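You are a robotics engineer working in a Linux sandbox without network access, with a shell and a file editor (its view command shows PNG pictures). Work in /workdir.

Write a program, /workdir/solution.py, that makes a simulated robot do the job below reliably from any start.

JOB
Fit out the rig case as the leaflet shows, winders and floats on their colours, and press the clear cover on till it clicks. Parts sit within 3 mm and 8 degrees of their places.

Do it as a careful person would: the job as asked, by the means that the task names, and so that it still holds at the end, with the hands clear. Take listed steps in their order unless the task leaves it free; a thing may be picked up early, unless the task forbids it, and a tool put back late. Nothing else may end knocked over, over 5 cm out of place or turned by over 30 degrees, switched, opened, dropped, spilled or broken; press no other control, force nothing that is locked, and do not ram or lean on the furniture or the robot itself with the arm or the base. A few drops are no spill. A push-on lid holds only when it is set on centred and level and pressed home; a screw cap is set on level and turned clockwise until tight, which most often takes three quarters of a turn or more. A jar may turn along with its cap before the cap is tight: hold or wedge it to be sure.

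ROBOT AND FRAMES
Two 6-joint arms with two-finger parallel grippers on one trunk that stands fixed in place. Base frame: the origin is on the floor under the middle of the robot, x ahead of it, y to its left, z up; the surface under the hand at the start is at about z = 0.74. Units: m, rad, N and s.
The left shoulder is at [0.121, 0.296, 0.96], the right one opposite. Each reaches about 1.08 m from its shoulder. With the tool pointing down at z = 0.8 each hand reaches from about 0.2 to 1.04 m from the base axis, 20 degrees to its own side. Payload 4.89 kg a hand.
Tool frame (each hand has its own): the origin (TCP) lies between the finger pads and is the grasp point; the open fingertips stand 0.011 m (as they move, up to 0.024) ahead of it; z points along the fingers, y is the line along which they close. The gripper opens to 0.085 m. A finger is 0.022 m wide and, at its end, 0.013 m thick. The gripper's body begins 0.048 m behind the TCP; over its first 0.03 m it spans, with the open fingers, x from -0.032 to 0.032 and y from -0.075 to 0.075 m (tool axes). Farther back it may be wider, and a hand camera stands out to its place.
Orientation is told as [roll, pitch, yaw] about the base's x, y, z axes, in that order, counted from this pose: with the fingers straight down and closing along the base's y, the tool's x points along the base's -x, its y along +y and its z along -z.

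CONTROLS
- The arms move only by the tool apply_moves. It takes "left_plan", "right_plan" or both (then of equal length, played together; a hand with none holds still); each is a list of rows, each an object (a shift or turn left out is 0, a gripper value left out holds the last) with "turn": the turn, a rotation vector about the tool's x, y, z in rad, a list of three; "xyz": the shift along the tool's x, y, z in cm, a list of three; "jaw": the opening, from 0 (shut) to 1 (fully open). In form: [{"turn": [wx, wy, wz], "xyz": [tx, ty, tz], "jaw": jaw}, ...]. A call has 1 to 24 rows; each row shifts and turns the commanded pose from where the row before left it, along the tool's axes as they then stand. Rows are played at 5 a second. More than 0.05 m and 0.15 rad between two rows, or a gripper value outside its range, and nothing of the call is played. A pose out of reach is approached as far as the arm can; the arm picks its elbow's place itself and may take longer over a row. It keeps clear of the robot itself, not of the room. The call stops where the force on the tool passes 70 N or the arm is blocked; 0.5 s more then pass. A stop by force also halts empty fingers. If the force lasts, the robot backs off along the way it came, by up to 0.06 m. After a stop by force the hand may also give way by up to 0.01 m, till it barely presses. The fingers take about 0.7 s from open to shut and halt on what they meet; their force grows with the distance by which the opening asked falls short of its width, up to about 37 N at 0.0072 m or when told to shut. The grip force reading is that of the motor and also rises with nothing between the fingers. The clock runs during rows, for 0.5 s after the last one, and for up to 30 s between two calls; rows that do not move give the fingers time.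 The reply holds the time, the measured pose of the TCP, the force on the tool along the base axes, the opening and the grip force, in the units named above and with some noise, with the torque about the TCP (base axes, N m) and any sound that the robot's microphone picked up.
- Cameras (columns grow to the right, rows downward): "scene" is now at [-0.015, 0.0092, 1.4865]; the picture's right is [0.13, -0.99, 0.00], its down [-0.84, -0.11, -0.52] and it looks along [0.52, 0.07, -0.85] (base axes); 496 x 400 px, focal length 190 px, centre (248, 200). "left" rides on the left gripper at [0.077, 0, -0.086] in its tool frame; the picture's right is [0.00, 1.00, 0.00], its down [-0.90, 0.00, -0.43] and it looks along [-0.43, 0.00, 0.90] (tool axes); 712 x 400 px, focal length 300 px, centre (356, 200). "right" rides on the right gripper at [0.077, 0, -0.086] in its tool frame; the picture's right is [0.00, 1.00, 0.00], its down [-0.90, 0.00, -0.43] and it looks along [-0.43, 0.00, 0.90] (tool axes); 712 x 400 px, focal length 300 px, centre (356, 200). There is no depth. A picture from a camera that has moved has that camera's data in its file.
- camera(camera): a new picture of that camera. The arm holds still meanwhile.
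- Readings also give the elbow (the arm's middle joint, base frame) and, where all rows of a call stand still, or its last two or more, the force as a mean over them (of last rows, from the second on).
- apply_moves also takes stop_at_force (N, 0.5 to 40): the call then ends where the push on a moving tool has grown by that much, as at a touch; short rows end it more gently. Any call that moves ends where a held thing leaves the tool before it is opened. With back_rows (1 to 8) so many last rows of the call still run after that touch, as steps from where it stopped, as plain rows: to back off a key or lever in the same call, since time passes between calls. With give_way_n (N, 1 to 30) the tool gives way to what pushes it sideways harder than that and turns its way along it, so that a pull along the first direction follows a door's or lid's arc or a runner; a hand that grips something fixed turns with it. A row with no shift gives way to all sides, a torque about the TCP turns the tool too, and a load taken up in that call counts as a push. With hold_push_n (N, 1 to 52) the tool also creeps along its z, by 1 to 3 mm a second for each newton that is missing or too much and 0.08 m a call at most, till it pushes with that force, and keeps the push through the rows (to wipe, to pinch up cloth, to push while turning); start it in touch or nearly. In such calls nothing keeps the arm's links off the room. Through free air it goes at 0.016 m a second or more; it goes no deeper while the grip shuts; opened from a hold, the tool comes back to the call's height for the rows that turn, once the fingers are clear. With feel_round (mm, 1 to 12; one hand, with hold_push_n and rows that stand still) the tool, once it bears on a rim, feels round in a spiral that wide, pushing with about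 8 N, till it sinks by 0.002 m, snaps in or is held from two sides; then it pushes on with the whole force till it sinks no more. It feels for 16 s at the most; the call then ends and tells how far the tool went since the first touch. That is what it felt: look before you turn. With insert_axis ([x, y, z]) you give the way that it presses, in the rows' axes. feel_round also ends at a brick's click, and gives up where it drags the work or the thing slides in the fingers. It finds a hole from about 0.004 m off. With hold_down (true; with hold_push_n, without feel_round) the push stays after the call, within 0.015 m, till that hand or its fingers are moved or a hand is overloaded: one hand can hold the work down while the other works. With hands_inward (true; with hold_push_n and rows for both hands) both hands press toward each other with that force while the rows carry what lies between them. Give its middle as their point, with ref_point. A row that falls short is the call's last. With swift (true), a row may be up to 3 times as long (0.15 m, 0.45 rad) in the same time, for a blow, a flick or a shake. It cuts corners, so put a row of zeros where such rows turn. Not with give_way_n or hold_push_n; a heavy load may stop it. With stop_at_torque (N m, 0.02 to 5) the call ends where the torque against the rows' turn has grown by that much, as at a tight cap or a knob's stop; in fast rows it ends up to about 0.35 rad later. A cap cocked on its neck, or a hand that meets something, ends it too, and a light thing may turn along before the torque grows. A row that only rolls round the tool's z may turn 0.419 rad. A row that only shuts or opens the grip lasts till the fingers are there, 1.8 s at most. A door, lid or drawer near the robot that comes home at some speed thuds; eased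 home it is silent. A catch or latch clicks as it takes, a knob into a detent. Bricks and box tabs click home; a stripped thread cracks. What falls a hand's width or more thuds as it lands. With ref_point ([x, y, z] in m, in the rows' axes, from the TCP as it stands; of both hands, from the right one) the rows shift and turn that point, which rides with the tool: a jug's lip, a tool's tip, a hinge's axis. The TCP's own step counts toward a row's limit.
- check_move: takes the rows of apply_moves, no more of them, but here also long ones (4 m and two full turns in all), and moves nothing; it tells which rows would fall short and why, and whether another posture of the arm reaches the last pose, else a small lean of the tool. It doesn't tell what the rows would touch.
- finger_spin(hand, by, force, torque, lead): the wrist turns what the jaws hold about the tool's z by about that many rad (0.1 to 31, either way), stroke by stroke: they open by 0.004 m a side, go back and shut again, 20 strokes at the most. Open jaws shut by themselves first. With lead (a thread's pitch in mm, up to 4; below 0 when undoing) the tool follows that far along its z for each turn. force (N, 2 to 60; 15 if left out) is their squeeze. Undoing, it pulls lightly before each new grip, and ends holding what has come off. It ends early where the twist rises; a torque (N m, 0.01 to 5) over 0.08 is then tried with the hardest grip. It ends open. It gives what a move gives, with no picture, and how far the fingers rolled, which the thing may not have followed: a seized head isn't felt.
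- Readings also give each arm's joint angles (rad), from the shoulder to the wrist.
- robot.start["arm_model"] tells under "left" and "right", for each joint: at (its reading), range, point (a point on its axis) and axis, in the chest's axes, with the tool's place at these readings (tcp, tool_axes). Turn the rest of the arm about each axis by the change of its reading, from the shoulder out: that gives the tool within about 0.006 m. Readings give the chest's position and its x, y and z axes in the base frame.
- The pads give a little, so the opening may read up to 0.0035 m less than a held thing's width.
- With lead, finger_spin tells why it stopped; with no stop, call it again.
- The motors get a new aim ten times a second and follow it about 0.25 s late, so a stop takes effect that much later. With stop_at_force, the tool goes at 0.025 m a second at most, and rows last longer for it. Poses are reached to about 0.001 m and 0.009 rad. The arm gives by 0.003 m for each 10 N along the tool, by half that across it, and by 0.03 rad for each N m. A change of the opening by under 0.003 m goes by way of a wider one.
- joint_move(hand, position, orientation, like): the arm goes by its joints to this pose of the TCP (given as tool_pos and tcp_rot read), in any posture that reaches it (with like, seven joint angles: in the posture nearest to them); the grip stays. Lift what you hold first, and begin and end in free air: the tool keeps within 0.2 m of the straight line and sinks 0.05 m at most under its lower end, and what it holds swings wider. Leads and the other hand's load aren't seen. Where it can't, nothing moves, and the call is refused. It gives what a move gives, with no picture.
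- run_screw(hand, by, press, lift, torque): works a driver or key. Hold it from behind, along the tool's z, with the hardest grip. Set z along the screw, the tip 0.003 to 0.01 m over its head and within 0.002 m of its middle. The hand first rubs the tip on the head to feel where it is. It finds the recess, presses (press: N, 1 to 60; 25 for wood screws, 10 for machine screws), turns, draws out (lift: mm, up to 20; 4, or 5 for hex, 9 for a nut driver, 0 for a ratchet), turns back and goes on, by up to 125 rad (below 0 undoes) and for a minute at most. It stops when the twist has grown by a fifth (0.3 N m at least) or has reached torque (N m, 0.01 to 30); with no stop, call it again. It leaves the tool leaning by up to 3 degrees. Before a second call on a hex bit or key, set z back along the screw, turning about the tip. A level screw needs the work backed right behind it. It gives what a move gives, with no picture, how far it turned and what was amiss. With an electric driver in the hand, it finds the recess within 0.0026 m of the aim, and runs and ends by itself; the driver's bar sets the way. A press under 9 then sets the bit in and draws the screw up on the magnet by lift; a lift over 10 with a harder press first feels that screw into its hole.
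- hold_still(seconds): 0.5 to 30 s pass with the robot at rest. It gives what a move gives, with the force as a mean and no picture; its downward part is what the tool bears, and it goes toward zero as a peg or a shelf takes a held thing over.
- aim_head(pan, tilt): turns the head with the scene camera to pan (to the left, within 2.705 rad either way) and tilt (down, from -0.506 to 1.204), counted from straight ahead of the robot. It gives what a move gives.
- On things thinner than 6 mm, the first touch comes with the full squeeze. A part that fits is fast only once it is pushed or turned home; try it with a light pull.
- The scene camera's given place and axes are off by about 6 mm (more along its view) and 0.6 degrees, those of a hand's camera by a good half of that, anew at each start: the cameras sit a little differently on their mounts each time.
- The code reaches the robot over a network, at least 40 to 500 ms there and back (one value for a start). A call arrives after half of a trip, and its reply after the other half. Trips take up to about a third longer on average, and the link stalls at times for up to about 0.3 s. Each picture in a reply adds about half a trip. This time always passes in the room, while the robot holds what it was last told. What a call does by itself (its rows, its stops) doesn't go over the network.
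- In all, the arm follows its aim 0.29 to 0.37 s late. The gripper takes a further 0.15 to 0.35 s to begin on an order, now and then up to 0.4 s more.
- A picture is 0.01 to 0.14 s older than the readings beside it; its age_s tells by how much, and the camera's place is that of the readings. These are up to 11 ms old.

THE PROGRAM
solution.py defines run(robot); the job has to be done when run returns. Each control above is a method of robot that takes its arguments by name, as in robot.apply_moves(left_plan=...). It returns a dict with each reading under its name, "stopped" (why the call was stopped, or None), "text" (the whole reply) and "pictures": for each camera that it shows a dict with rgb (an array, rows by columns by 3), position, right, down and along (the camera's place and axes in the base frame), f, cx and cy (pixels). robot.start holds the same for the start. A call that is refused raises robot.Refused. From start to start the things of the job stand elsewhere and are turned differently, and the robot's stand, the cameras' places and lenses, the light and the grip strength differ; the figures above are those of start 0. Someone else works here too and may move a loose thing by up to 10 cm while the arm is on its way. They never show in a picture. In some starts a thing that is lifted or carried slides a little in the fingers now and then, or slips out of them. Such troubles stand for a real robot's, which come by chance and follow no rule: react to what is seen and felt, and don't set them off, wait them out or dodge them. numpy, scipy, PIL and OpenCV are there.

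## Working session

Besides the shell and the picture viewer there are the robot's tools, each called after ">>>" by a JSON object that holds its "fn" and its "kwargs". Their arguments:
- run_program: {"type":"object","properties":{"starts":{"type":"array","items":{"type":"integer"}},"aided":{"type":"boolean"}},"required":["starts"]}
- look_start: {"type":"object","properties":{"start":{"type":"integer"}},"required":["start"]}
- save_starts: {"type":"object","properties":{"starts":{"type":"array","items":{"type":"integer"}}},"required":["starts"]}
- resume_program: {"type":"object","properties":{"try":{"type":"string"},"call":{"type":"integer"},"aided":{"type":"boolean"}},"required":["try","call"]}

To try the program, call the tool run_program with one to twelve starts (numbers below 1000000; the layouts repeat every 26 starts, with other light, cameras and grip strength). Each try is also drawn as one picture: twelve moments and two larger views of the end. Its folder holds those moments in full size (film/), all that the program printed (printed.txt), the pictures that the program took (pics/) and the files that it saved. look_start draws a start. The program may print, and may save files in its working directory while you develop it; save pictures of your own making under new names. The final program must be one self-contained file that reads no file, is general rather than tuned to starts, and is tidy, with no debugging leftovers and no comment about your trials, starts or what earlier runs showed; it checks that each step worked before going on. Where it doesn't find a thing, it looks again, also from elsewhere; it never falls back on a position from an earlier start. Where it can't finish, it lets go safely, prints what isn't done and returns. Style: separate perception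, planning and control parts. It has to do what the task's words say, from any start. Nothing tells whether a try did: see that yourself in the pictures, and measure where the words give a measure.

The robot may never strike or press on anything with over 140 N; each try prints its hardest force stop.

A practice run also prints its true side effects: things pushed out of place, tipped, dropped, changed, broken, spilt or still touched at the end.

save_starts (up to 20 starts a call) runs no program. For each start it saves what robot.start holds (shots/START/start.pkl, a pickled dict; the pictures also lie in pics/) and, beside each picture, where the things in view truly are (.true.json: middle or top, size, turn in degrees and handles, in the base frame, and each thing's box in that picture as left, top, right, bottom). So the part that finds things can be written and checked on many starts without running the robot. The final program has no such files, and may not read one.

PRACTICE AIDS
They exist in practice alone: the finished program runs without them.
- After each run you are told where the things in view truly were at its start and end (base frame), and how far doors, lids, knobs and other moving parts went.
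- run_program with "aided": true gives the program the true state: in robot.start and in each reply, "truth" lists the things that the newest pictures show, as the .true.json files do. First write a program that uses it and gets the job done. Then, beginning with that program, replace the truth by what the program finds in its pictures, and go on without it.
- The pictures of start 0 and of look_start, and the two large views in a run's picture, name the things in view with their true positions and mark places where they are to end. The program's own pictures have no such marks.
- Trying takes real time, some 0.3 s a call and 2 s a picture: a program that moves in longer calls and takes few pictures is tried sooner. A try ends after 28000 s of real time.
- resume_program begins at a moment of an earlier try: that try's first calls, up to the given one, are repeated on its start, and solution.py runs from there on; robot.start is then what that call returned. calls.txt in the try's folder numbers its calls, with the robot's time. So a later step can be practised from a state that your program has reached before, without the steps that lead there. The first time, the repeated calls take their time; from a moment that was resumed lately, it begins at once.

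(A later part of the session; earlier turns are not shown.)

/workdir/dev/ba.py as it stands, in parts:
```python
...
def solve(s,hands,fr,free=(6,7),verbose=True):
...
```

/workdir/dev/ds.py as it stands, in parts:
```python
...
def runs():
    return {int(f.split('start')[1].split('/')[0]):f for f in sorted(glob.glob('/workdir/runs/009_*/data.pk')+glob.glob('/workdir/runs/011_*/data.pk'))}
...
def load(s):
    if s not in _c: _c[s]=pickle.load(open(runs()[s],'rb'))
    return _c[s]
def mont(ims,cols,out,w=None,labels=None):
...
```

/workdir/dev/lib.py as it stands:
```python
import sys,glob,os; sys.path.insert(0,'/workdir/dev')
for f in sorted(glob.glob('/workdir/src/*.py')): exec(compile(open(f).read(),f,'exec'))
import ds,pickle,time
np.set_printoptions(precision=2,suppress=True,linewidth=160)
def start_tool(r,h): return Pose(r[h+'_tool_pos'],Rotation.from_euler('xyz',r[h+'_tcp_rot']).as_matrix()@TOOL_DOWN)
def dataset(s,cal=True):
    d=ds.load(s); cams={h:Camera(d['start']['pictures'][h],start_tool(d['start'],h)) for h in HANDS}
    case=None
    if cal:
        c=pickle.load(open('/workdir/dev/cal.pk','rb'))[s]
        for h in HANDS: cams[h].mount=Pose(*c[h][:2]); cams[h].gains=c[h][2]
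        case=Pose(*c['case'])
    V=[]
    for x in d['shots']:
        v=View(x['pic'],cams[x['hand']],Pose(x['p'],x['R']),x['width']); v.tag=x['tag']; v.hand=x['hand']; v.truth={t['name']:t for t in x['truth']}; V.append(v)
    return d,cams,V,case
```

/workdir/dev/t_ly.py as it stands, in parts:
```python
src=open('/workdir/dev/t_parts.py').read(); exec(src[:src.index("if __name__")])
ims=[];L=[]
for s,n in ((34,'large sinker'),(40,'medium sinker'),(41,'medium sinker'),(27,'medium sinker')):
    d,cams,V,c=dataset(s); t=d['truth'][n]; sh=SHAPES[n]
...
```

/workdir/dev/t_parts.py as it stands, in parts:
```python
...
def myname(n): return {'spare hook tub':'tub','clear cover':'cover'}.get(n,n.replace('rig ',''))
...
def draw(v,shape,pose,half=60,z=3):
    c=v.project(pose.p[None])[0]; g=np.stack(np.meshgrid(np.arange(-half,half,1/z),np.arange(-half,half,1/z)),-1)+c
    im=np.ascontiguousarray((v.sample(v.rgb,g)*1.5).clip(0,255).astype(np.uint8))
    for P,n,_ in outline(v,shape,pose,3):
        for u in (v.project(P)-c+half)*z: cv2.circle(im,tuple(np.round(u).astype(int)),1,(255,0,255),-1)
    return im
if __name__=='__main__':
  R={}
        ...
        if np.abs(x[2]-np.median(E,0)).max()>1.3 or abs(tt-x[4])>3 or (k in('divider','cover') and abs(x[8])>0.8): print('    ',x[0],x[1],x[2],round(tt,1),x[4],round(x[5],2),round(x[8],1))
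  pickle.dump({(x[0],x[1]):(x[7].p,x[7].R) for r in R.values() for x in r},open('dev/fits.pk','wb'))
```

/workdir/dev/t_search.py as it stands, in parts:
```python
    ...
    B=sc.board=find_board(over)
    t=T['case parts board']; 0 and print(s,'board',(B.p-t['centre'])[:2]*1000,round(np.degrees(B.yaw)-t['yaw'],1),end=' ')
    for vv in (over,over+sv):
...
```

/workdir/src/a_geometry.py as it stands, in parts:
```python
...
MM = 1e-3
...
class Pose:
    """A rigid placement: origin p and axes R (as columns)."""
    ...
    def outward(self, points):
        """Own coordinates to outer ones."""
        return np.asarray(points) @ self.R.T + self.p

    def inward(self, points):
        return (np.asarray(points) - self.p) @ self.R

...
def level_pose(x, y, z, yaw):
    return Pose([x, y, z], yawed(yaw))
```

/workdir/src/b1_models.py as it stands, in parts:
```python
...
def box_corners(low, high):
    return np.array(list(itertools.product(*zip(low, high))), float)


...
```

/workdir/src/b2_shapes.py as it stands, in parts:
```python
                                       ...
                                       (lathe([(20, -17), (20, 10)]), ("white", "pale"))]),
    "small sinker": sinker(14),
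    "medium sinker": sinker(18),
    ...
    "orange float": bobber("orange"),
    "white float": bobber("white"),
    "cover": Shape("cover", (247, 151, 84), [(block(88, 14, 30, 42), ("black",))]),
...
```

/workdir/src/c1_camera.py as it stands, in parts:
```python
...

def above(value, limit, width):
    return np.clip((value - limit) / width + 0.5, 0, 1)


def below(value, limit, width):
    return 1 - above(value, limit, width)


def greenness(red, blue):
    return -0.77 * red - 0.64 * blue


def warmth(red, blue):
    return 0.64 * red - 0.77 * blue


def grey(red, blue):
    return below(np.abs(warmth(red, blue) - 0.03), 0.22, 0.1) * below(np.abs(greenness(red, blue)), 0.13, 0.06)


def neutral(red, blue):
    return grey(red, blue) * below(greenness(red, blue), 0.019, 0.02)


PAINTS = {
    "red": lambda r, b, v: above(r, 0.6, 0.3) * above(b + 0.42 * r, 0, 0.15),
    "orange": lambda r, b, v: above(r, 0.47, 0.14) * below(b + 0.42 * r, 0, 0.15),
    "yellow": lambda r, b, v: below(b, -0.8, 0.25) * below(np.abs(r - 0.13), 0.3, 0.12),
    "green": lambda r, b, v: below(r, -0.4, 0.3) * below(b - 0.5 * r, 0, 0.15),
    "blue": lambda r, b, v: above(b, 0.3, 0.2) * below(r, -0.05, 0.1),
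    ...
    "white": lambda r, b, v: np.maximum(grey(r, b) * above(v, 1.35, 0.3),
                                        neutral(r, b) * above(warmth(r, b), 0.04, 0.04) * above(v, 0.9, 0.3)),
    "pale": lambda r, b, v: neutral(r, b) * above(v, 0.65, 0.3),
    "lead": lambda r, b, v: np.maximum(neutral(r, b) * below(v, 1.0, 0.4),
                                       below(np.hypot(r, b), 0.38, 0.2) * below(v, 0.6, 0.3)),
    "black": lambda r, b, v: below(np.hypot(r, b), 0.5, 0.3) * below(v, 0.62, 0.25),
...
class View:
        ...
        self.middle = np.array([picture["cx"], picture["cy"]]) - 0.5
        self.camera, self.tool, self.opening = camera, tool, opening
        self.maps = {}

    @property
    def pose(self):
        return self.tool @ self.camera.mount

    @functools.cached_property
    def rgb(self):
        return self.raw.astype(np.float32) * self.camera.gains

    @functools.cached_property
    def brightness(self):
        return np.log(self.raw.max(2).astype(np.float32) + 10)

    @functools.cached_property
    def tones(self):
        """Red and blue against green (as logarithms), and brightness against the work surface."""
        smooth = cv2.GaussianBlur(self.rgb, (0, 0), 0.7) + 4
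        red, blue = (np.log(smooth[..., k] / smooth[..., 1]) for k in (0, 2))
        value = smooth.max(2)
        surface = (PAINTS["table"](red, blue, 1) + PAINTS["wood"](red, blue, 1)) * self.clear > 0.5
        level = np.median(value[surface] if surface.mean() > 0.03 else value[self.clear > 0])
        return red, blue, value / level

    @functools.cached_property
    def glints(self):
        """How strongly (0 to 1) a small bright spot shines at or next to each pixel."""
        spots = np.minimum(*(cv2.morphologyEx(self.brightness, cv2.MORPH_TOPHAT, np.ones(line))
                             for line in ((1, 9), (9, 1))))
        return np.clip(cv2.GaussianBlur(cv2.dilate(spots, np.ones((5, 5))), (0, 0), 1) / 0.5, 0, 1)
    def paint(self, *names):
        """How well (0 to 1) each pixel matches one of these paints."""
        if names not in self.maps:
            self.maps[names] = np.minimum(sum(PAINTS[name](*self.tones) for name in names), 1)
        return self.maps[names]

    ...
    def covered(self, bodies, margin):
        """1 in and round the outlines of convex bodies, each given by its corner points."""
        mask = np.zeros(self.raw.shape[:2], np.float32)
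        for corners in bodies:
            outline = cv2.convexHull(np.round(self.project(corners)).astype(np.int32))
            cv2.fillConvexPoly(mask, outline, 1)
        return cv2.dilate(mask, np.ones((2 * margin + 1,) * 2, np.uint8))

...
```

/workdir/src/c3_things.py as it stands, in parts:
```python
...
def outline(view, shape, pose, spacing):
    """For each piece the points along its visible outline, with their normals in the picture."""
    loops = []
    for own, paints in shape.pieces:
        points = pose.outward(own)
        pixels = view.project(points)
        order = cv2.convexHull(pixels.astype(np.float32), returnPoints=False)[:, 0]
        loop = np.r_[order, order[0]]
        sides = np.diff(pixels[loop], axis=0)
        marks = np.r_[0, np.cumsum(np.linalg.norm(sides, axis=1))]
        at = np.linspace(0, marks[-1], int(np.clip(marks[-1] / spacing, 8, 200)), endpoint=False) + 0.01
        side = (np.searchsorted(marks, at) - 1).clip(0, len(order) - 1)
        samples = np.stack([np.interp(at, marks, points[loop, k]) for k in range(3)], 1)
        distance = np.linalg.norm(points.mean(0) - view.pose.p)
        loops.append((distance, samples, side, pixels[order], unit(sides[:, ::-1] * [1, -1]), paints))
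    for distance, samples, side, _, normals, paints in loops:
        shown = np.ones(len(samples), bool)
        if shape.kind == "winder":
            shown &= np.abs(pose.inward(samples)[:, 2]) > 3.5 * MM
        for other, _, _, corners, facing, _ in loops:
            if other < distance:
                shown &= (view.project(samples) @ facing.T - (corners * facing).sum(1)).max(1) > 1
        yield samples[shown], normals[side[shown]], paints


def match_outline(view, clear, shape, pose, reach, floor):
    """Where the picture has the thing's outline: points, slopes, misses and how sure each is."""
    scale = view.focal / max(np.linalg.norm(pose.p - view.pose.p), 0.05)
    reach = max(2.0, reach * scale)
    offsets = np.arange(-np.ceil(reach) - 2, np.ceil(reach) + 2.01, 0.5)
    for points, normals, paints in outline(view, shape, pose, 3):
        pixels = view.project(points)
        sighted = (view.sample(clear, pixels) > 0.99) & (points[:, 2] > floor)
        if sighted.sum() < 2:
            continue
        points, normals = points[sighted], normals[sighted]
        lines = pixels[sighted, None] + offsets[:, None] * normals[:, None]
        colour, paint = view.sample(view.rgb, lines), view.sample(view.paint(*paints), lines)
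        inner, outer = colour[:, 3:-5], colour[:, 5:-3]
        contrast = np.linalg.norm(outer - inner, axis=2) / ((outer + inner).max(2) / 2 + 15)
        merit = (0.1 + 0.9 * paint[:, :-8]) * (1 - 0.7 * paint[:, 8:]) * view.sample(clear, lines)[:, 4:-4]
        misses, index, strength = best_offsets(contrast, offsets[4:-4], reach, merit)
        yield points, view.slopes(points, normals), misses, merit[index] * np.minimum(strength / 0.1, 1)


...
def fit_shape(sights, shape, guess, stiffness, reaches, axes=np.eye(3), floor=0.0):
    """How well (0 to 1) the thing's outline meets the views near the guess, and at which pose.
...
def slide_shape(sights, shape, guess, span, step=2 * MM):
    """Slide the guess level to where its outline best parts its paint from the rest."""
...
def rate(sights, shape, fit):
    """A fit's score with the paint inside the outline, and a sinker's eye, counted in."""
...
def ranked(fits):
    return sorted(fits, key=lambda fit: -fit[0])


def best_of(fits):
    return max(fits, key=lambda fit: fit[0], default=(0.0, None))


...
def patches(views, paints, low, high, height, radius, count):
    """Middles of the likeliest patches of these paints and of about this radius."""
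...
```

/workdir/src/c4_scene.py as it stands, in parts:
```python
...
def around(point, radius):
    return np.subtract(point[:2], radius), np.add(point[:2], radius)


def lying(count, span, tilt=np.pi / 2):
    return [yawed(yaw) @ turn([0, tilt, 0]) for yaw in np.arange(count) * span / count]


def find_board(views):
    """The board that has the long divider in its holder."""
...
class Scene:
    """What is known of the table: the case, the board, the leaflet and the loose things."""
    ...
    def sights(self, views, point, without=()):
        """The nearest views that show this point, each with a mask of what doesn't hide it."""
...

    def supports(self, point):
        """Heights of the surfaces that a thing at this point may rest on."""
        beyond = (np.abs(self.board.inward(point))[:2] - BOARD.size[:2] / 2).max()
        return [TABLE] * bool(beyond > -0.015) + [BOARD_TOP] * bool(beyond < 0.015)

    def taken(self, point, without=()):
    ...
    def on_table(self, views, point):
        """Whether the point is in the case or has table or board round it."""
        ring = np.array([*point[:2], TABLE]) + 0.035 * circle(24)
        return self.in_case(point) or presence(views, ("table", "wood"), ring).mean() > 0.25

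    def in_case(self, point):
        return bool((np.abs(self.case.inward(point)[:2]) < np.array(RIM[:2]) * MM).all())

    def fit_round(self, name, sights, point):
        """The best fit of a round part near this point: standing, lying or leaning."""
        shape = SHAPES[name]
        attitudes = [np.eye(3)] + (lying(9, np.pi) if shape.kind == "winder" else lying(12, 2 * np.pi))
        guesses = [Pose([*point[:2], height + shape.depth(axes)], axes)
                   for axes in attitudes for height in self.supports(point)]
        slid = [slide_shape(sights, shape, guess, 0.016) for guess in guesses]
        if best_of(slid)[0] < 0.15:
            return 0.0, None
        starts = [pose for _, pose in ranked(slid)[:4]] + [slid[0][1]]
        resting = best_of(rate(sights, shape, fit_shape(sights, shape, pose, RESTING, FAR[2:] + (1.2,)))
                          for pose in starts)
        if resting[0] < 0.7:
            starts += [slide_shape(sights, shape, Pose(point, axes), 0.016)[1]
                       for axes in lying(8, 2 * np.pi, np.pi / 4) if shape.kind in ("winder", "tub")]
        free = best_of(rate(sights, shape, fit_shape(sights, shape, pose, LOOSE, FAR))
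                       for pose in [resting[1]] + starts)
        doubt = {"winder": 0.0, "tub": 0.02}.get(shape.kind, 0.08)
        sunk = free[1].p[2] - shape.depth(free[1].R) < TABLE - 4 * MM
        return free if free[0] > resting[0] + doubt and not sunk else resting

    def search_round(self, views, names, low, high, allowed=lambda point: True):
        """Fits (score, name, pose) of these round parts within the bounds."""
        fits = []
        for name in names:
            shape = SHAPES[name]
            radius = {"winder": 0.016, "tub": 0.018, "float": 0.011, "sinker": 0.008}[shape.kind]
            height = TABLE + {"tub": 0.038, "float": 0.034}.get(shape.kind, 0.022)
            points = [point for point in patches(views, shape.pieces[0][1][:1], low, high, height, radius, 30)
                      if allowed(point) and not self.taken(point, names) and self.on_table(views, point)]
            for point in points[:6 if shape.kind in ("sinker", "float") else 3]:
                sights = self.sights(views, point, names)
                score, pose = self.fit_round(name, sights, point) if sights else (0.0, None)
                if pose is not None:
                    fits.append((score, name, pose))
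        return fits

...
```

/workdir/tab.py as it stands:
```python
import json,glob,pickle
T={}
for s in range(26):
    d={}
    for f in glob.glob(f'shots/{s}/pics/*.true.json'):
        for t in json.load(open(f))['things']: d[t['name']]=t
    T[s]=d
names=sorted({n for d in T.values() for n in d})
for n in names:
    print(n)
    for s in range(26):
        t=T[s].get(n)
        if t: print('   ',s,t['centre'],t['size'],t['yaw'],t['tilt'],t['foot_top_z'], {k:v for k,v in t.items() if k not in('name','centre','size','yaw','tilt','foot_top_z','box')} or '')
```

View /workdir/v/a.png

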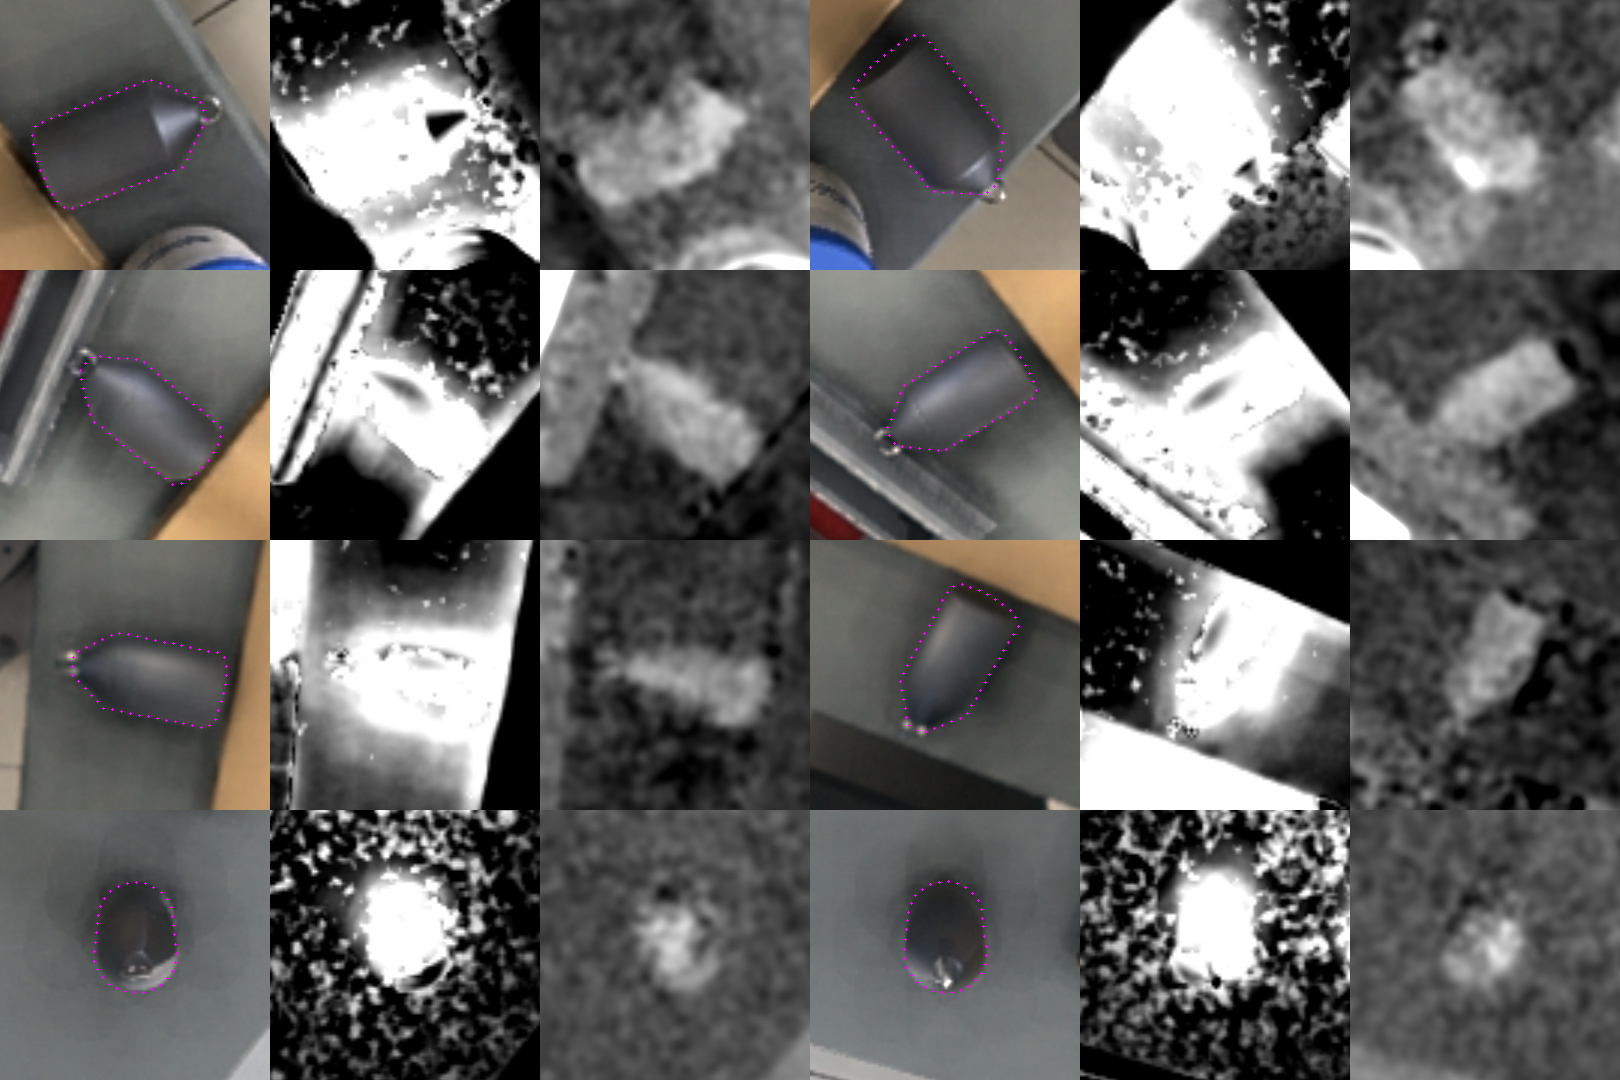

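```bash
cd /workdir && python - <<'EOF'
s=open('src/c1_camera.py').read()
i=s.index("        smooth = cv2.GaussianBlur(self.rgb"); j=s.index("    @functools.cached_property\n    def glints")
s=s[:i]+'''        smooth = cv2.GaussianBlur(self.rgb, (0, 0), 0.7) + 4
        red, blue = (cv2.GaussianBlur(np.log(smooth[..., k] / smooth[..., 1]), (0, 0), 0.7) for k in (0, 2))
        value = smooth.max(2)
        table = (PAINTS["table"](red, blue, 1) * self.clear > 0.3)
        surface = table | (PAINTS["wood"](red, blue, 1) * self.clear > 0.5)
        level = np.median(value[surface] if surface.mean() > 0.03 else value[self.clear > 0])
        if table.mean() > 0.08:
            tint = np.clip(np.median(greenness(red, blue)[table]) - TABLE_GREENNESS, -0.015, 0.02)
            red, blue = red + 0.77 * tint, blue + 0.64 * tint
        return red, blue, value / level

'''+s[j:]
s=s.replace("def above(value","TABLE_GREENNESS = 0.04\n\n\ndef above(value")
s=s.replace("below(greenness(red, blue), 0.019, 0.02)","below(greenness(red, blue), 0.018, 0.022)")
s=s.replace("neutral(r, b) * below(v, 1.0, 0.4),\n                                       below(np.hypot(r, b), 0.38, 0.2) * below(v, 0.6, 0.3)),","neutral(r, b) * below(v, 1.15, 0.4),\n                                       0.5 * below(np.hypot(r, b), 0.38, 0.2) * below(v, 0.55, 0.3)),")
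open('src/c1_camera.py','w').write(s)
s=open('src/c4_scene.py').read()
s=s.replace('''    def supports(self, point):
        """Heights of the surfaces that a thing at this point may rest on."""
        beyond = (np.abs(self.board.inward(point))[:2] - BOARD.size[:2] / 2).max()
        return [TABLE] * bool(beyond > -0.015) + [BOARD_TOP] * bool(beyond < 0.015)
''','''    def off_board(self, points):
        """How far points lie outside of the board's edge, seen from above."""
        return (np.abs(self.board.inward(points))[..., :2] - BOARD.size[:2] / 2).max(-1)

    def supports(self, point):
        """Heights of the surfaces that a thing near this point may rest on."""
        beyond = self.off_board(point)
        return [TABLE] * bool(beyond > -0.015) + [BOARD_TOP] * bool(beyond < 0.015)

    def plausible(self, shape, pose):
        """Whether a thing at this pose neither sinks into the table or board nor floats over them."""
        points = pose.outward(shape.points)
        beyond = self.off_board(points)
        if (points[:, 2] < np.where(beyond < -3 * MM, BOARD_TOP, TABLE) - 4 * MM).any():
            return False
        if self.off_board(pose.p) < 2 * MM or self.in_case(pose.p, 0.02):
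            return True
        return points[:, 2].min() < TABLE + 5 * MM
''')
s=s.replace('''    def in_case(self, point):
        return bool((np.abs(self.case.inward(point)[:2]) < np.array(RIM[:2]) * MM).all())''','''    def in_case(self, point, margin=0.0):
        return bool((np.abs(self.case.inward(point)[:2]) < np.array(RIM[:2]) * MM + margin).all())''')
i=s.index("        starts = [pose for _, pose in ranked(slid)"); j=s.index("    def search_round")
s=s[:i]+'''
        def best_fit(starts, stiffness, reaches):
            fits = [fit_shape(sights, shape, pose, stiffness, reaches) for pose in starts]
            return best_of(rate(sights, shape, fit) for fit in fits if self.plausible(shape, fit[1]))

        starts = [pose for _, pose in ranked(slid) if self.plausible(shape, pose)][:4] + [slid[0][1]]
        resting = best_fit(starts, RESTING, FAR[2:] + (1.2,))
        if resting[0] < 0.7 and shape.kind in ("winder", "tub"):
            starts += [slide_shape(sights, shape, Pose(point, axes), 0.016)[1]
                       for axes in lying(8, 2 * np.pi, np.pi / 4)]
        free = best_fit(starts, LOOSE, FAR)
        doubt = {"winder": 0.0, "tub": 0.02}.get(shape.kind, 0.08)
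        return free if free[0] > resting[0] + doubt else resting

'''+s[j:]
s=s.replace("self.in_case(pose.p, 0.02)","self.in_case(pose.p, 0.005)")
open('src/c4_scene.py','w').write(s)
EOF
(python dev/t_search.py 26 27 28 30 31 34 > v/o1.txt 2>&1 &  python dev/t_search.py 38 39 40 41 48 50 > v/o2.txt 2>&1; wait); cat v/o1.txt v/o2.txt
```

```text
26 |tub 87/54 (2s) |ora 76/0|whi 39/23 (2s) |sma 0/26 e=-1!!|med 59/26|lar 65/28 (2s) 
   near   sma [59 34 24] f29 [-0.5 -0.1 -0. ] t0  med [43 53 40] f35 [-0.3 -0.4 -0. ] t0  lar [42 54 73] f8 [-0.6  0.  -0. ] t0
27 |tub 87/60 (2s) |ora 74/0|whi 73/30 (1s) |sma 0/31 e=342!!|med 67/29|lar 68/30 (2s) 
   near   sma [70 35  0] f40 [ 0.   0.2 -0. ] t0  med [51 61 44] f27 [-0.2  0.2 -0. ] t0  lar [41 54 64] f31 [-0.2  0.  -0. ] t0
28 |tub 80/58 (2s) |ora 77/0|whi 44/30 (1s) |sma 53/27|med 52/29|lar 50/31 (2s) 
   near   sma [65 40  0] f19 [ 0.2 -0.5 -0. ] t0  med [48 47 29]!! f41 [ 0.  -0.3 -0. ] t0  lar [34 52 69] f15 [-0.1 -0.3 -0. ] t0
30 |tub 88/47 (2s) |ora 76/0|whi 79/41 (1s) |sma 78/31|med 59/28|lar 66/28 (2s) 
   near   smaL [75 34 25] f0 [-0.2  1.1 -0. ] t90  med [62 68 42] f23 [-0.3 -0.2 -0. ] t0  lar [48 56 70] f32 [-0.1 -0.2 -0. ] t0
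31 |tub 81/58 (2s) |ora 81/0|whi 66/24 (2s) |sma 69/27|med 69/27|lar 69/27 (2s) 
   near   sma [63  0  0] f25 [-0.1 -0.5 -0. ] t0  med [58 73 29] f0 [ 0.2 -0.1 -0. ] t0  lar [44 63 70] f0 [-0.2 -0.1 -0. ] t0
34 |tub 81/53 (2s) |ora 84/0|whi 68/24 (1s) |sma 59/33|med 57/40|lar 60/42 (2s) 
   near   sma [62 38 28] f0 [ 0.6  0.1 -0. ] t0  med [59 64 35] f35 [ 0.2 -0.  -0. ] t0  larL [50 57 62] f32 [ 0.5  0.1 -0.7] t88
38 |tub 82/32 (2s) |ora 74/0|whi 52/41 (1s) |sma 60/29|med 74/29|lar 50/29 (2s) 
   near   sma [69 44  0] f19 [ 0.2 -0.1 -0. ] t0  med [56 67 33] f18 [ 0.2  0.4 -0. ] t0  lar [38 51 74] f19 [ 0.1 -0.1 -0. ] t0
39 |tub 82/55 (2s) |ora 80/40|whi 59/37 (2s) |sma 74/34|med 67/33|lar 64/30 (2s) 
   near   sma [67 43 21] f21 [-0.2 -0.3 -0. ] t0  med [56 64 36] f0 [-0.1  0.3 -0. ] t0  lar [37 44 67] f0 [ 0.1  0.3 -0. ] t0
40 |tub 80/46 (2s) |ora 82/0|whi 32/24 e=-1!! (1s) |sma 61/26|med 55/20|lar 70/22 (2s) 
   near   sma [60 39  0] f19 [-0.1 -0.2 -0. ] t0  medL [54 71 50] f4 [ 0.9  0.3 -2. ] t90  lar [39 53 63] f24 [ 0.2  0.  -0. ] t0
41 |tub 80/48 (2s) |ora 71/0|whi 67/24 (2s) |sma 0/21 e=128!!|med 29/21 e=333!!|lar 35/21 e=-1!! (2s) 
   near   medL [50 51 40] f38 [ 2.8 -1.8  0. ] t90  larL [36 39 35]!! f37 [-0.1  0.9 -0. ] t90
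48 |tub 67/28 (2s) |ora 76/0|whi 52/19 (2s) |sma 40/30|med 59/26|lar 64/26 (2s) 
   near   sma [47 24 18] f0 [ 0.8 -0.8 -0. ] t0  med [65 59  0]!! f0 [ 0.3 -0.3 -0. ] t0  lar [52 56 67] f9 [ 0.8 -0.1 -0. ] t0
50 |tub 81/58 (2s) |ora 82/38|whi 45/26 (2s) |sma 0/31 e=548!!|med 69/27|lar 56/25 (2s) 
   near   sma [66 30  0] f0 [ 0.5  0.5 -0. ] t0  med [59 71 39] f8 [-0.3  0.1 -0. ] t0  larL [44 55 62] f0 [ 0.2 -0.3 -0. ] t90
```

```bash
cd /workdir && cat > dev/t_lead.py <<'EOF'
src=open('/workdir/dev/t_parts.py').read(); exec(src[:src.index("if __name__")])
from scipy.optimize import minimize
F=pickle.load(open('dev/fits.pk','rb'))
def feats(v):
    r,b,val=v.tones; g=cv2.GaussianBlur(greenness(r,b),(0,0),0.8); w=warmth(r,b); lv=np.log(val)
    bg=cv2.GaussianBlur(cv2.morphologyEx(lv,cv2.MORPH_CLOSE,np.ones((31,31),np.uint8)),(0,0),4)
    return np.dstack([g*30,w*5,lv*2,(lv-bg)*3,(g-cv2.GaussianBlur(g,(0,0),14))*30,(w-cv2.GaussianBlur(w,(0,0),14))*8])
X=[];Y=[];H=[];G=[]; rng=np.random.default_rng(0)
for s in ds.runs():
    if s==43: continue
    d,cams,V,c=dataset(s); T={myname(n):t for n,t in d['truth'].items()}
    P={}
    for n,t in T.items():
        if 'sinker' in n:
            vs=[v for v in V if v.tag=='near '+n] or [v for v in V if v.tag=='survey']; S=[(v,v.clear) for v in vs]
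            P[n]=best_of(rate(S,SHAPES[n],fit_shape(S,SHAPES[n],Pose(t['centre'],A),np.array([1e7,1e7,1e12,1e9,1e9,3]),FAR)) for A in (lying(24,2*np.pi) if t['tilt'] else [np.eye(3)]))[1]
    for v in V:
        if not(v.tag=='survey' or 'sinker' in v.tag): continue
        bodies=[P[n].outward(SHAPES[n].points) for n in P]
        ins=v.covered(bodies,0); core=cv2.erode(ins,np.ones((3,3)))*v.clear; near=v.covered(bodies,9)*(1-v.covered(bodies,1))*v.clear
        B=level_pose(*T['case parts board']['centre'][:2],0.74,np.radians(T['case parts board']['yaw']))
        far=v.covered([B.outward(box_corners((-0.21,-0.19,0),(0.2,0.22,0)))],0)*(1-v.covered(bodies,9))*v.clear*(v.tones[2]<0.8)*(1-v.covered([level_pose(*T[n]['centre'],np.radians(T[n]['yaw'])).outward(SHAPES[n].points) for n in HOLDERS]+[c.outward(box_corners((-.125,-.077,0),(.125,.077,.024)))],2))
        f=feats(v); h=v.paint('lead'); r,b,val=v.tones
        h0=np.maximum(neutral(r,b)*below(val,1.0,0.4),below(np.hypot(r,b),0.38,0.2)*below(val,0.6,0.3))
        for m,y,k in((core,1,400),(near,0,300),(far,-1,300)):
            i=np.flatnonzero(m>0.5)
            if len(i): i=rng.choice(i,k); X.append(f.reshape(-1,6)[i]); Y.append(np.full(k,y)); H.append(np.c_[h.ravel()[i],h0.ravel()[i]]); G.append(np.full(k,s))
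X=np.vstack(X).clip(-5,5);Y=np.concatenate(Y);H=np.vstack(H);G=np.concatenate(G)
pickle.dump((X,Y,H,G),open('dev/lead.pk','wb'))
def rep(n,p): print(n,'in %.2f near %.2f far %.2f'%tuple(p[Y==k].mean() for k in(1,0,-1)),np.array([p[(Y==1)&(G==s)].mean()-p[(Y==0)&(G==s)].mean() for s in np.unique(G)]))
rep('now',H[:,0]); rep('first',H[:,1])
y=(Y==1)*1.
for cols in ([0,1,2],[0,1,2,3],[0,1,2,3,4,5],[2,3,4,5],[0,3,5],[0,2,5],[3,4,5]):
    A=np.c_[X[:,cols],np.ones(len(X))]; w=np.zeros(A.shape[1])
    for _ in range(12):
        p=1/(1+np.exp(-A@w)); w+=np.linalg.solve((A.T*(p*(1-p)))@A+np.eye(len(w)),A.T@(y-p))
    rep(f'lin{cols} {w}\n  ',np.clip((A@w)/3+0.5,0,1))
EOF
python dev/t_lead.py
```

```text
now in 0.69 near 0.05 far 0.09 [0.57 0.69 0.57 0.7  0.67 0.55 0.65 0.69 0.59 0.56 0.6  0.73]
first in 0.84 near 0.12 far 0.17 [0.68 0.76 0.74 0.77 0.76 0.68 0.76 0.86 0.62 0.6  0.7  0.76]
lin[0, 1, 2] [-1.28 -0.57 -2.35 -1.2 ]
   in 0.79 near 0.08 far 0.16 [0.68 0.68 0.73 0.72 0.72 0.69 0.76 0.87 0.64 0.63 0.67 0.7 ]
lin[0, 1, 2, 3] [-1.23 -0.82 -1.2  -0.96 -1.2 ]
   in 0.80 near 0.07 far 0.17 [0.72 0.73 0.73 0.75 0.74 0.69 0.8  0.89 0.66 0.66 0.65 0.71]
lin[0, 1, 2, 3, 4, 5] [-1.21 -0.68 -1.3  -0.86 -0.01 -0.24 -1.39]
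   in 0.80 near 0.06 far 0.17 [0.72 0.73 0.74 0.76 0.75 0.69 0.8  0.87 0.66 0.65 0.67 0.72]
lin[2, 3, 4, 5] [-1.78 -0.23 -0.68 -0.85 -3.01]
   in 0.70 near 0.07 far 0.26 [0.67 0.59 0.69 0.72 0.7  0.57 0.69 0.66 0.51 0.47 0.71 0.61]
lin[0, 3, 5] [-1.37 -1.34 -0.62 -1.13]
   in 0.76 near 0.06 far 0.21 [0.66 0.75 0.71 0.79 0.78 0.6  0.79 0.76 0.59 0.54 0.69 0.7 ]
lin[0, 2, 5] [-1.31 -2.27 -0.64 -1.7 ]
   in 0.79 near 0.06 far 0.18 [0.72 0.7  0.75 0.76 0.76 0.67 0.77 0.82 0.66 0.61 0.73 0.72]
lin[3, 4, 5] [-1.13 -0.71 -0.81 -2.4 ]
   in 0.66 near 0.06 far 0.30 [0.61 0.62 0.65 0.72 0.72 0.49 0.69 0.58 0.42 0.41 0.65 0.57]
```

```bash
cd /workdir && python - <<'EOF'
s=open('src/c1_camera.py').read()
i=s.index('    "lead": lambda'); j=s.index('    "black"')
s=s[:i]+'''    "lead": lambda r, b, v: (below(np.log(v) + 8 * greenness(r, b) + 0.6 * warmth(r, b), -0.24, 0.64)
                             * below(np.hypot(r, b), 0.4, 0.2)),
'''+s[j:]
s=s.replace('''        red, blue = (cv2.GaussianBlur(np.log(smooth[..., k] / smooth[..., 1]), (0, 0), 0.7) for k in (0, 2))
''','''        red, blue = (cv2.GaussianBlur(np.log(smooth[..., k] / smooth[..., 1]), (0, 0), 0.6) for k in (0, 2))
''')
s=s.replace("neutral(r, b) * above(warmth(r, b), 0.04, 0.04) * above(v, 0.9, 0.3)),","grey(r, b) * above(warmth(r, b) - 2 * greenness(r, b), 0.025, 0.05) * above(v, 0.9, 0.3)),")
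open('src/c1_camera.py','w').write(s)
EOF
(python dev/t_search.py 26 27 28 30 31 34 > v/o1.txt 2>&1 &  python dev/t_search.py 38 39 40 41 48 50 > v/o2.txt 2>&1; wait); cat v/o1.txt v/o2.txt | sed 's/|tub.*|whi/whi/'
```

```text
26 whi 0/33 e=-1!! (1s) |sma 58/35|med 67/35|lar 63/35 (2s) 
   near   sma [66 44  0] f26 [-0.4  0.1 -0. ] t0  med [50 60 40] f40 [-0.3 -0.5 -0. ] t0  lar [41 50 75] f5 [-0.5 -0.1 -0. ] t0
27 whi 76/32 (1s) |sma 0/35 e=237!!|med 71/34|lar 65/35 (2s) 
   near   sma [61 44  0] f42 [ 0.1  0.2 -0. ] t0  med [55 60 46] f46 [ 0.2 -2.  -0. ] t0  lar [46 64 56]!! f35 [-0.2  0.1 -0. ] t0
28 whi 70/30 (1s) |sma 60/32|med 61/34|lar 64/33 (2s) 
   near   sma [80 44  0] f0 [ 0.3 -0.4 -0. ] t0  med [51 50  0]!! f43 [-0.  -0.4 -0. ] t0  lar [31 49 72] f17 [-0.1 -0.4 -0. ] t0
30 whi 88/39 (1s) |sma 72/40|med 70/38|lar 64/39 (2s) 
   near   smaL [67 42  0] f0 [-0.2  0.3 -0. ] t90  med [63 75 42] f22 [-0.3 -0.2  0. ] t0  lar [40 62 73] f0 [-0.1 -0.  -0. ] t0
31 whi 82/33 (1s) |sma 77/35|med 78/35|lar 70/35 (2s) 
   near   sma [75  0  0] f45 [ 0.  -0.5 -0. ] t0  med [67 76 29] f0 [ 0.2  0.  -0. ] t0  lar [50 62 73] f0 [-0.2 -0.1 -0. ] t0
34 whi 74/30 (1s) |sma 75/45|med 60/39|lar 45/40 e=4!! (2s) 
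   near   sma [71 41 31] f0 [ 0.6  0.  -0. ] t0  med [62 61 35]!! f33 [ 0.3  0.  -0. ] t0  larL [44 47 38]!! f33 [-0.8 -2.4  0. ] t90
38 whi 67/39 (1s) |sma 70/34|med 78/34|lar 56/33 (3s) 
   near   sma [76 47  0] f32 [ 0.3 -0.  -0. ] t0  med [56 72 40] f31 [ 0.2  0.3 -0. ] t0  lar [41 56 79] f0 [ 0.2 -0.1 -0. ] t0
39 whi 66/34 (2s) |sma 82/45|med 86/39|lar 84/41 (2s) 
   near   sma [75 42 24] f29 [-0.3 -0.1 -0. ] t0  med [57 73  0] f24 [-0.1  0.4 -0. ] t0  lar [37 44 77] f0 [ 0.1  0.3 -0. ] t0
40 whi 38/27 (1s) |sma 75/34|med 53/33|lar 76/36 (2s) 
   near   sma [71 45  0] f28 [-0.1 -0.2 -0. ] t0  medL [46 57 50] f0 [ 0.9  0.3 -2. ] t90  lar [34 39 63] f27 [ 0.4  0.  -0. ] t0
41 whi 74/29 (1s) |sma 45/34|med 37/34|lar 42/33 (2s) 
   near   medL [50 51  0] f39 [2.6 0.9 0. ] t90  larL [0 0 0]!! f41 [-1.  -9.4 -0. ] t90
48 whi 65/26 (1s) |sma 44/34|med 63/33|lar 64/35 (2s) 
   near   sma [56 27  0] f0 [ 0.8 -0.8 -0. ] t0  med [58 58  0]!! f0 [ 0.2 -0.5 -0. ] t0  lar [43 55 66] f7 [ 0.8 -0.  -0. ] t0
50 whi 53/33 (1s) |sma 78/35|med 70/34|lar 55/36 (2s) 
   near   sma [75 29  0] f29 [0.5 0.4 0. ] t0  med [56 76 43] f15 [-0.3  0.1 -0. ] t0  larL [ 0 41 54] f19 [-0.1 -0.2 -0. ] t90
```

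```bash
cd /workdir && python - <<'EOF'
s=open('src/c3_things.py').read()
s=s.replace('''        inner, outer = colour[:, 3:-5]''','''        colour = cv2.blur(colour, (1, 3))
        inner, outer = colour[:, 3:-5]''')
s=s.replace("np.minimum(strength / 0.1, 1)","np.minimum(strength / 0.09, 1)")
s=s.replace("    for points, normals, paints in outline(view, shape, pose, 3):","    for points, normals, paints in outline(view, shape, pose, 2):")
s=s.replace("int(np.clip(marks[-1] / spacing, 8, 200))","int(np.clip(marks[-1] / spacing, 8, 250))")
open('src/c3_things.py','w').write(s)
EOF
python tab.py | grep -A26 "large sinker" | grep " 15 "
cat > dev/t_dbg.py <<'EOF'
src=open('/workdir/dev/t_parts.py').read(); exec(src[:src.index("if __name__")])
ims=[];L=[]
for s,n,tag in ((26,'white float','survey'),(27,'small sinker','survey'),(41,'large sinker','near large sinker'),(28,'medium sinker','near medium sinker'),(48,'medium sinker','near medium sinker')):
    d,cams,V,c=dataset(s); t=d['truth'][n]; sh=SHAPES[n]; sc=Scene(); sc.case=c; sc.board=find_board([v for v in V if v.tag=='over'])
    vs=[v for v in V if v.tag==tag]; p=np.array(t['centre'])
    pts=patches(vs,sh.pieces[0][1][:1],*around(p,0.3 if tag=='survey' else 0.09),TABLE+(0.034 if 'float' in n else 0.022),0.011 if 'float' in n else 0.008,30)
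    k=np.linalg.norm((pts-p)[:,:2],axis=1).argmin(); S=sc.sights(vs,pts[k])
    print(s,n,t['centre'],'rank',k,(pts[k]-p)*1000,len(S),sc.on_table(vs,pts[k]))
    for m in ([n] if 'float' in n else ['small sinker','medium sinker','large sinker']):
        q,P=sc.fit_round(m,S,pts[k]); 
        if P is None: continue
        print('    ',m,round(q,2),(P.p-p)*1000,P.axis)
        if m==n or 'small' in m: ims+=[draw(v,SHAPES[m],P,40,3) for v,_ in S[:2]]; L+=[f'{s} {m}']*len(S[:2])
ds.mont(ims,6,'v/a.png',labels=L)
EOF
python dev/t_dbg.py
```

```text
    15 [0.251, 0.397, 0.751] [0.022, 0.022, 0.044] 176.0 90 [0.736, 0.766] 
26 white float [0.465, 0.44, 0.767] rank 7 [2. 0. 7.] 4 True
     white float 0.48 [-0.15  0.25  0.  ] [-0. -0.  1.]
27 small sinker [0.37, 0.088, 0.767] rank 13 [-74.  24.  -5.] 4 True
     small sinker 0.52 [-73.98  23.29   0.  ] [-0. -0.  1.]
     medium sinker 0.61 [-70.42  25.03   2.  ] [-0. -0.  1.]
     large sinker 0.66 [-67.76  26.69   4.  ] [0. 0. 1.]
41 large sinker [0.251, 0.397, 0.751] rank 0 [ -4. -18.  11.] 2 True
     small sinker 0.33 [-3.89 -3.73 -4.  ] [0.03 1.   0.  ]
     medium sinker 0.36 [  1.25 -12.58  -2.  ] [-0.05 -1.   -0.  ]
     large sinker 0.5 [-0.97 -9.42 -0.  ] [0. 1. 0.]
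28 medium sinker [0.251, -0.021, 0.769] rank 1 [ 2.  0. -7.] 2 True
     small sinker 0.51 [ 0.86  2.95 -2.  ] [-0. -0.  1.]
     medium sinker 0.5 [ 0.04 -0.37 -0.  ] [-0. -0.  1.]
     large sinker 0.33 [-8.28 -0.8  -9.  ] [0.89 0.46 0.  ]
48 medium sinker [0.422, 0.105, 0.769] rank 0 [-2.  2. -7.] 2 True
     small sinker 0.6 [-0.99  1.53 -2.  ] [-0. -0.  1.]
     medium sinker 0.59 [ 0.23 -0.45 -0.  ] [-0. -0.  1.]
     large sinker 0.34 [12.66 -4.9  -9.  ] [ 0.9  -0.44  0.  ]
```

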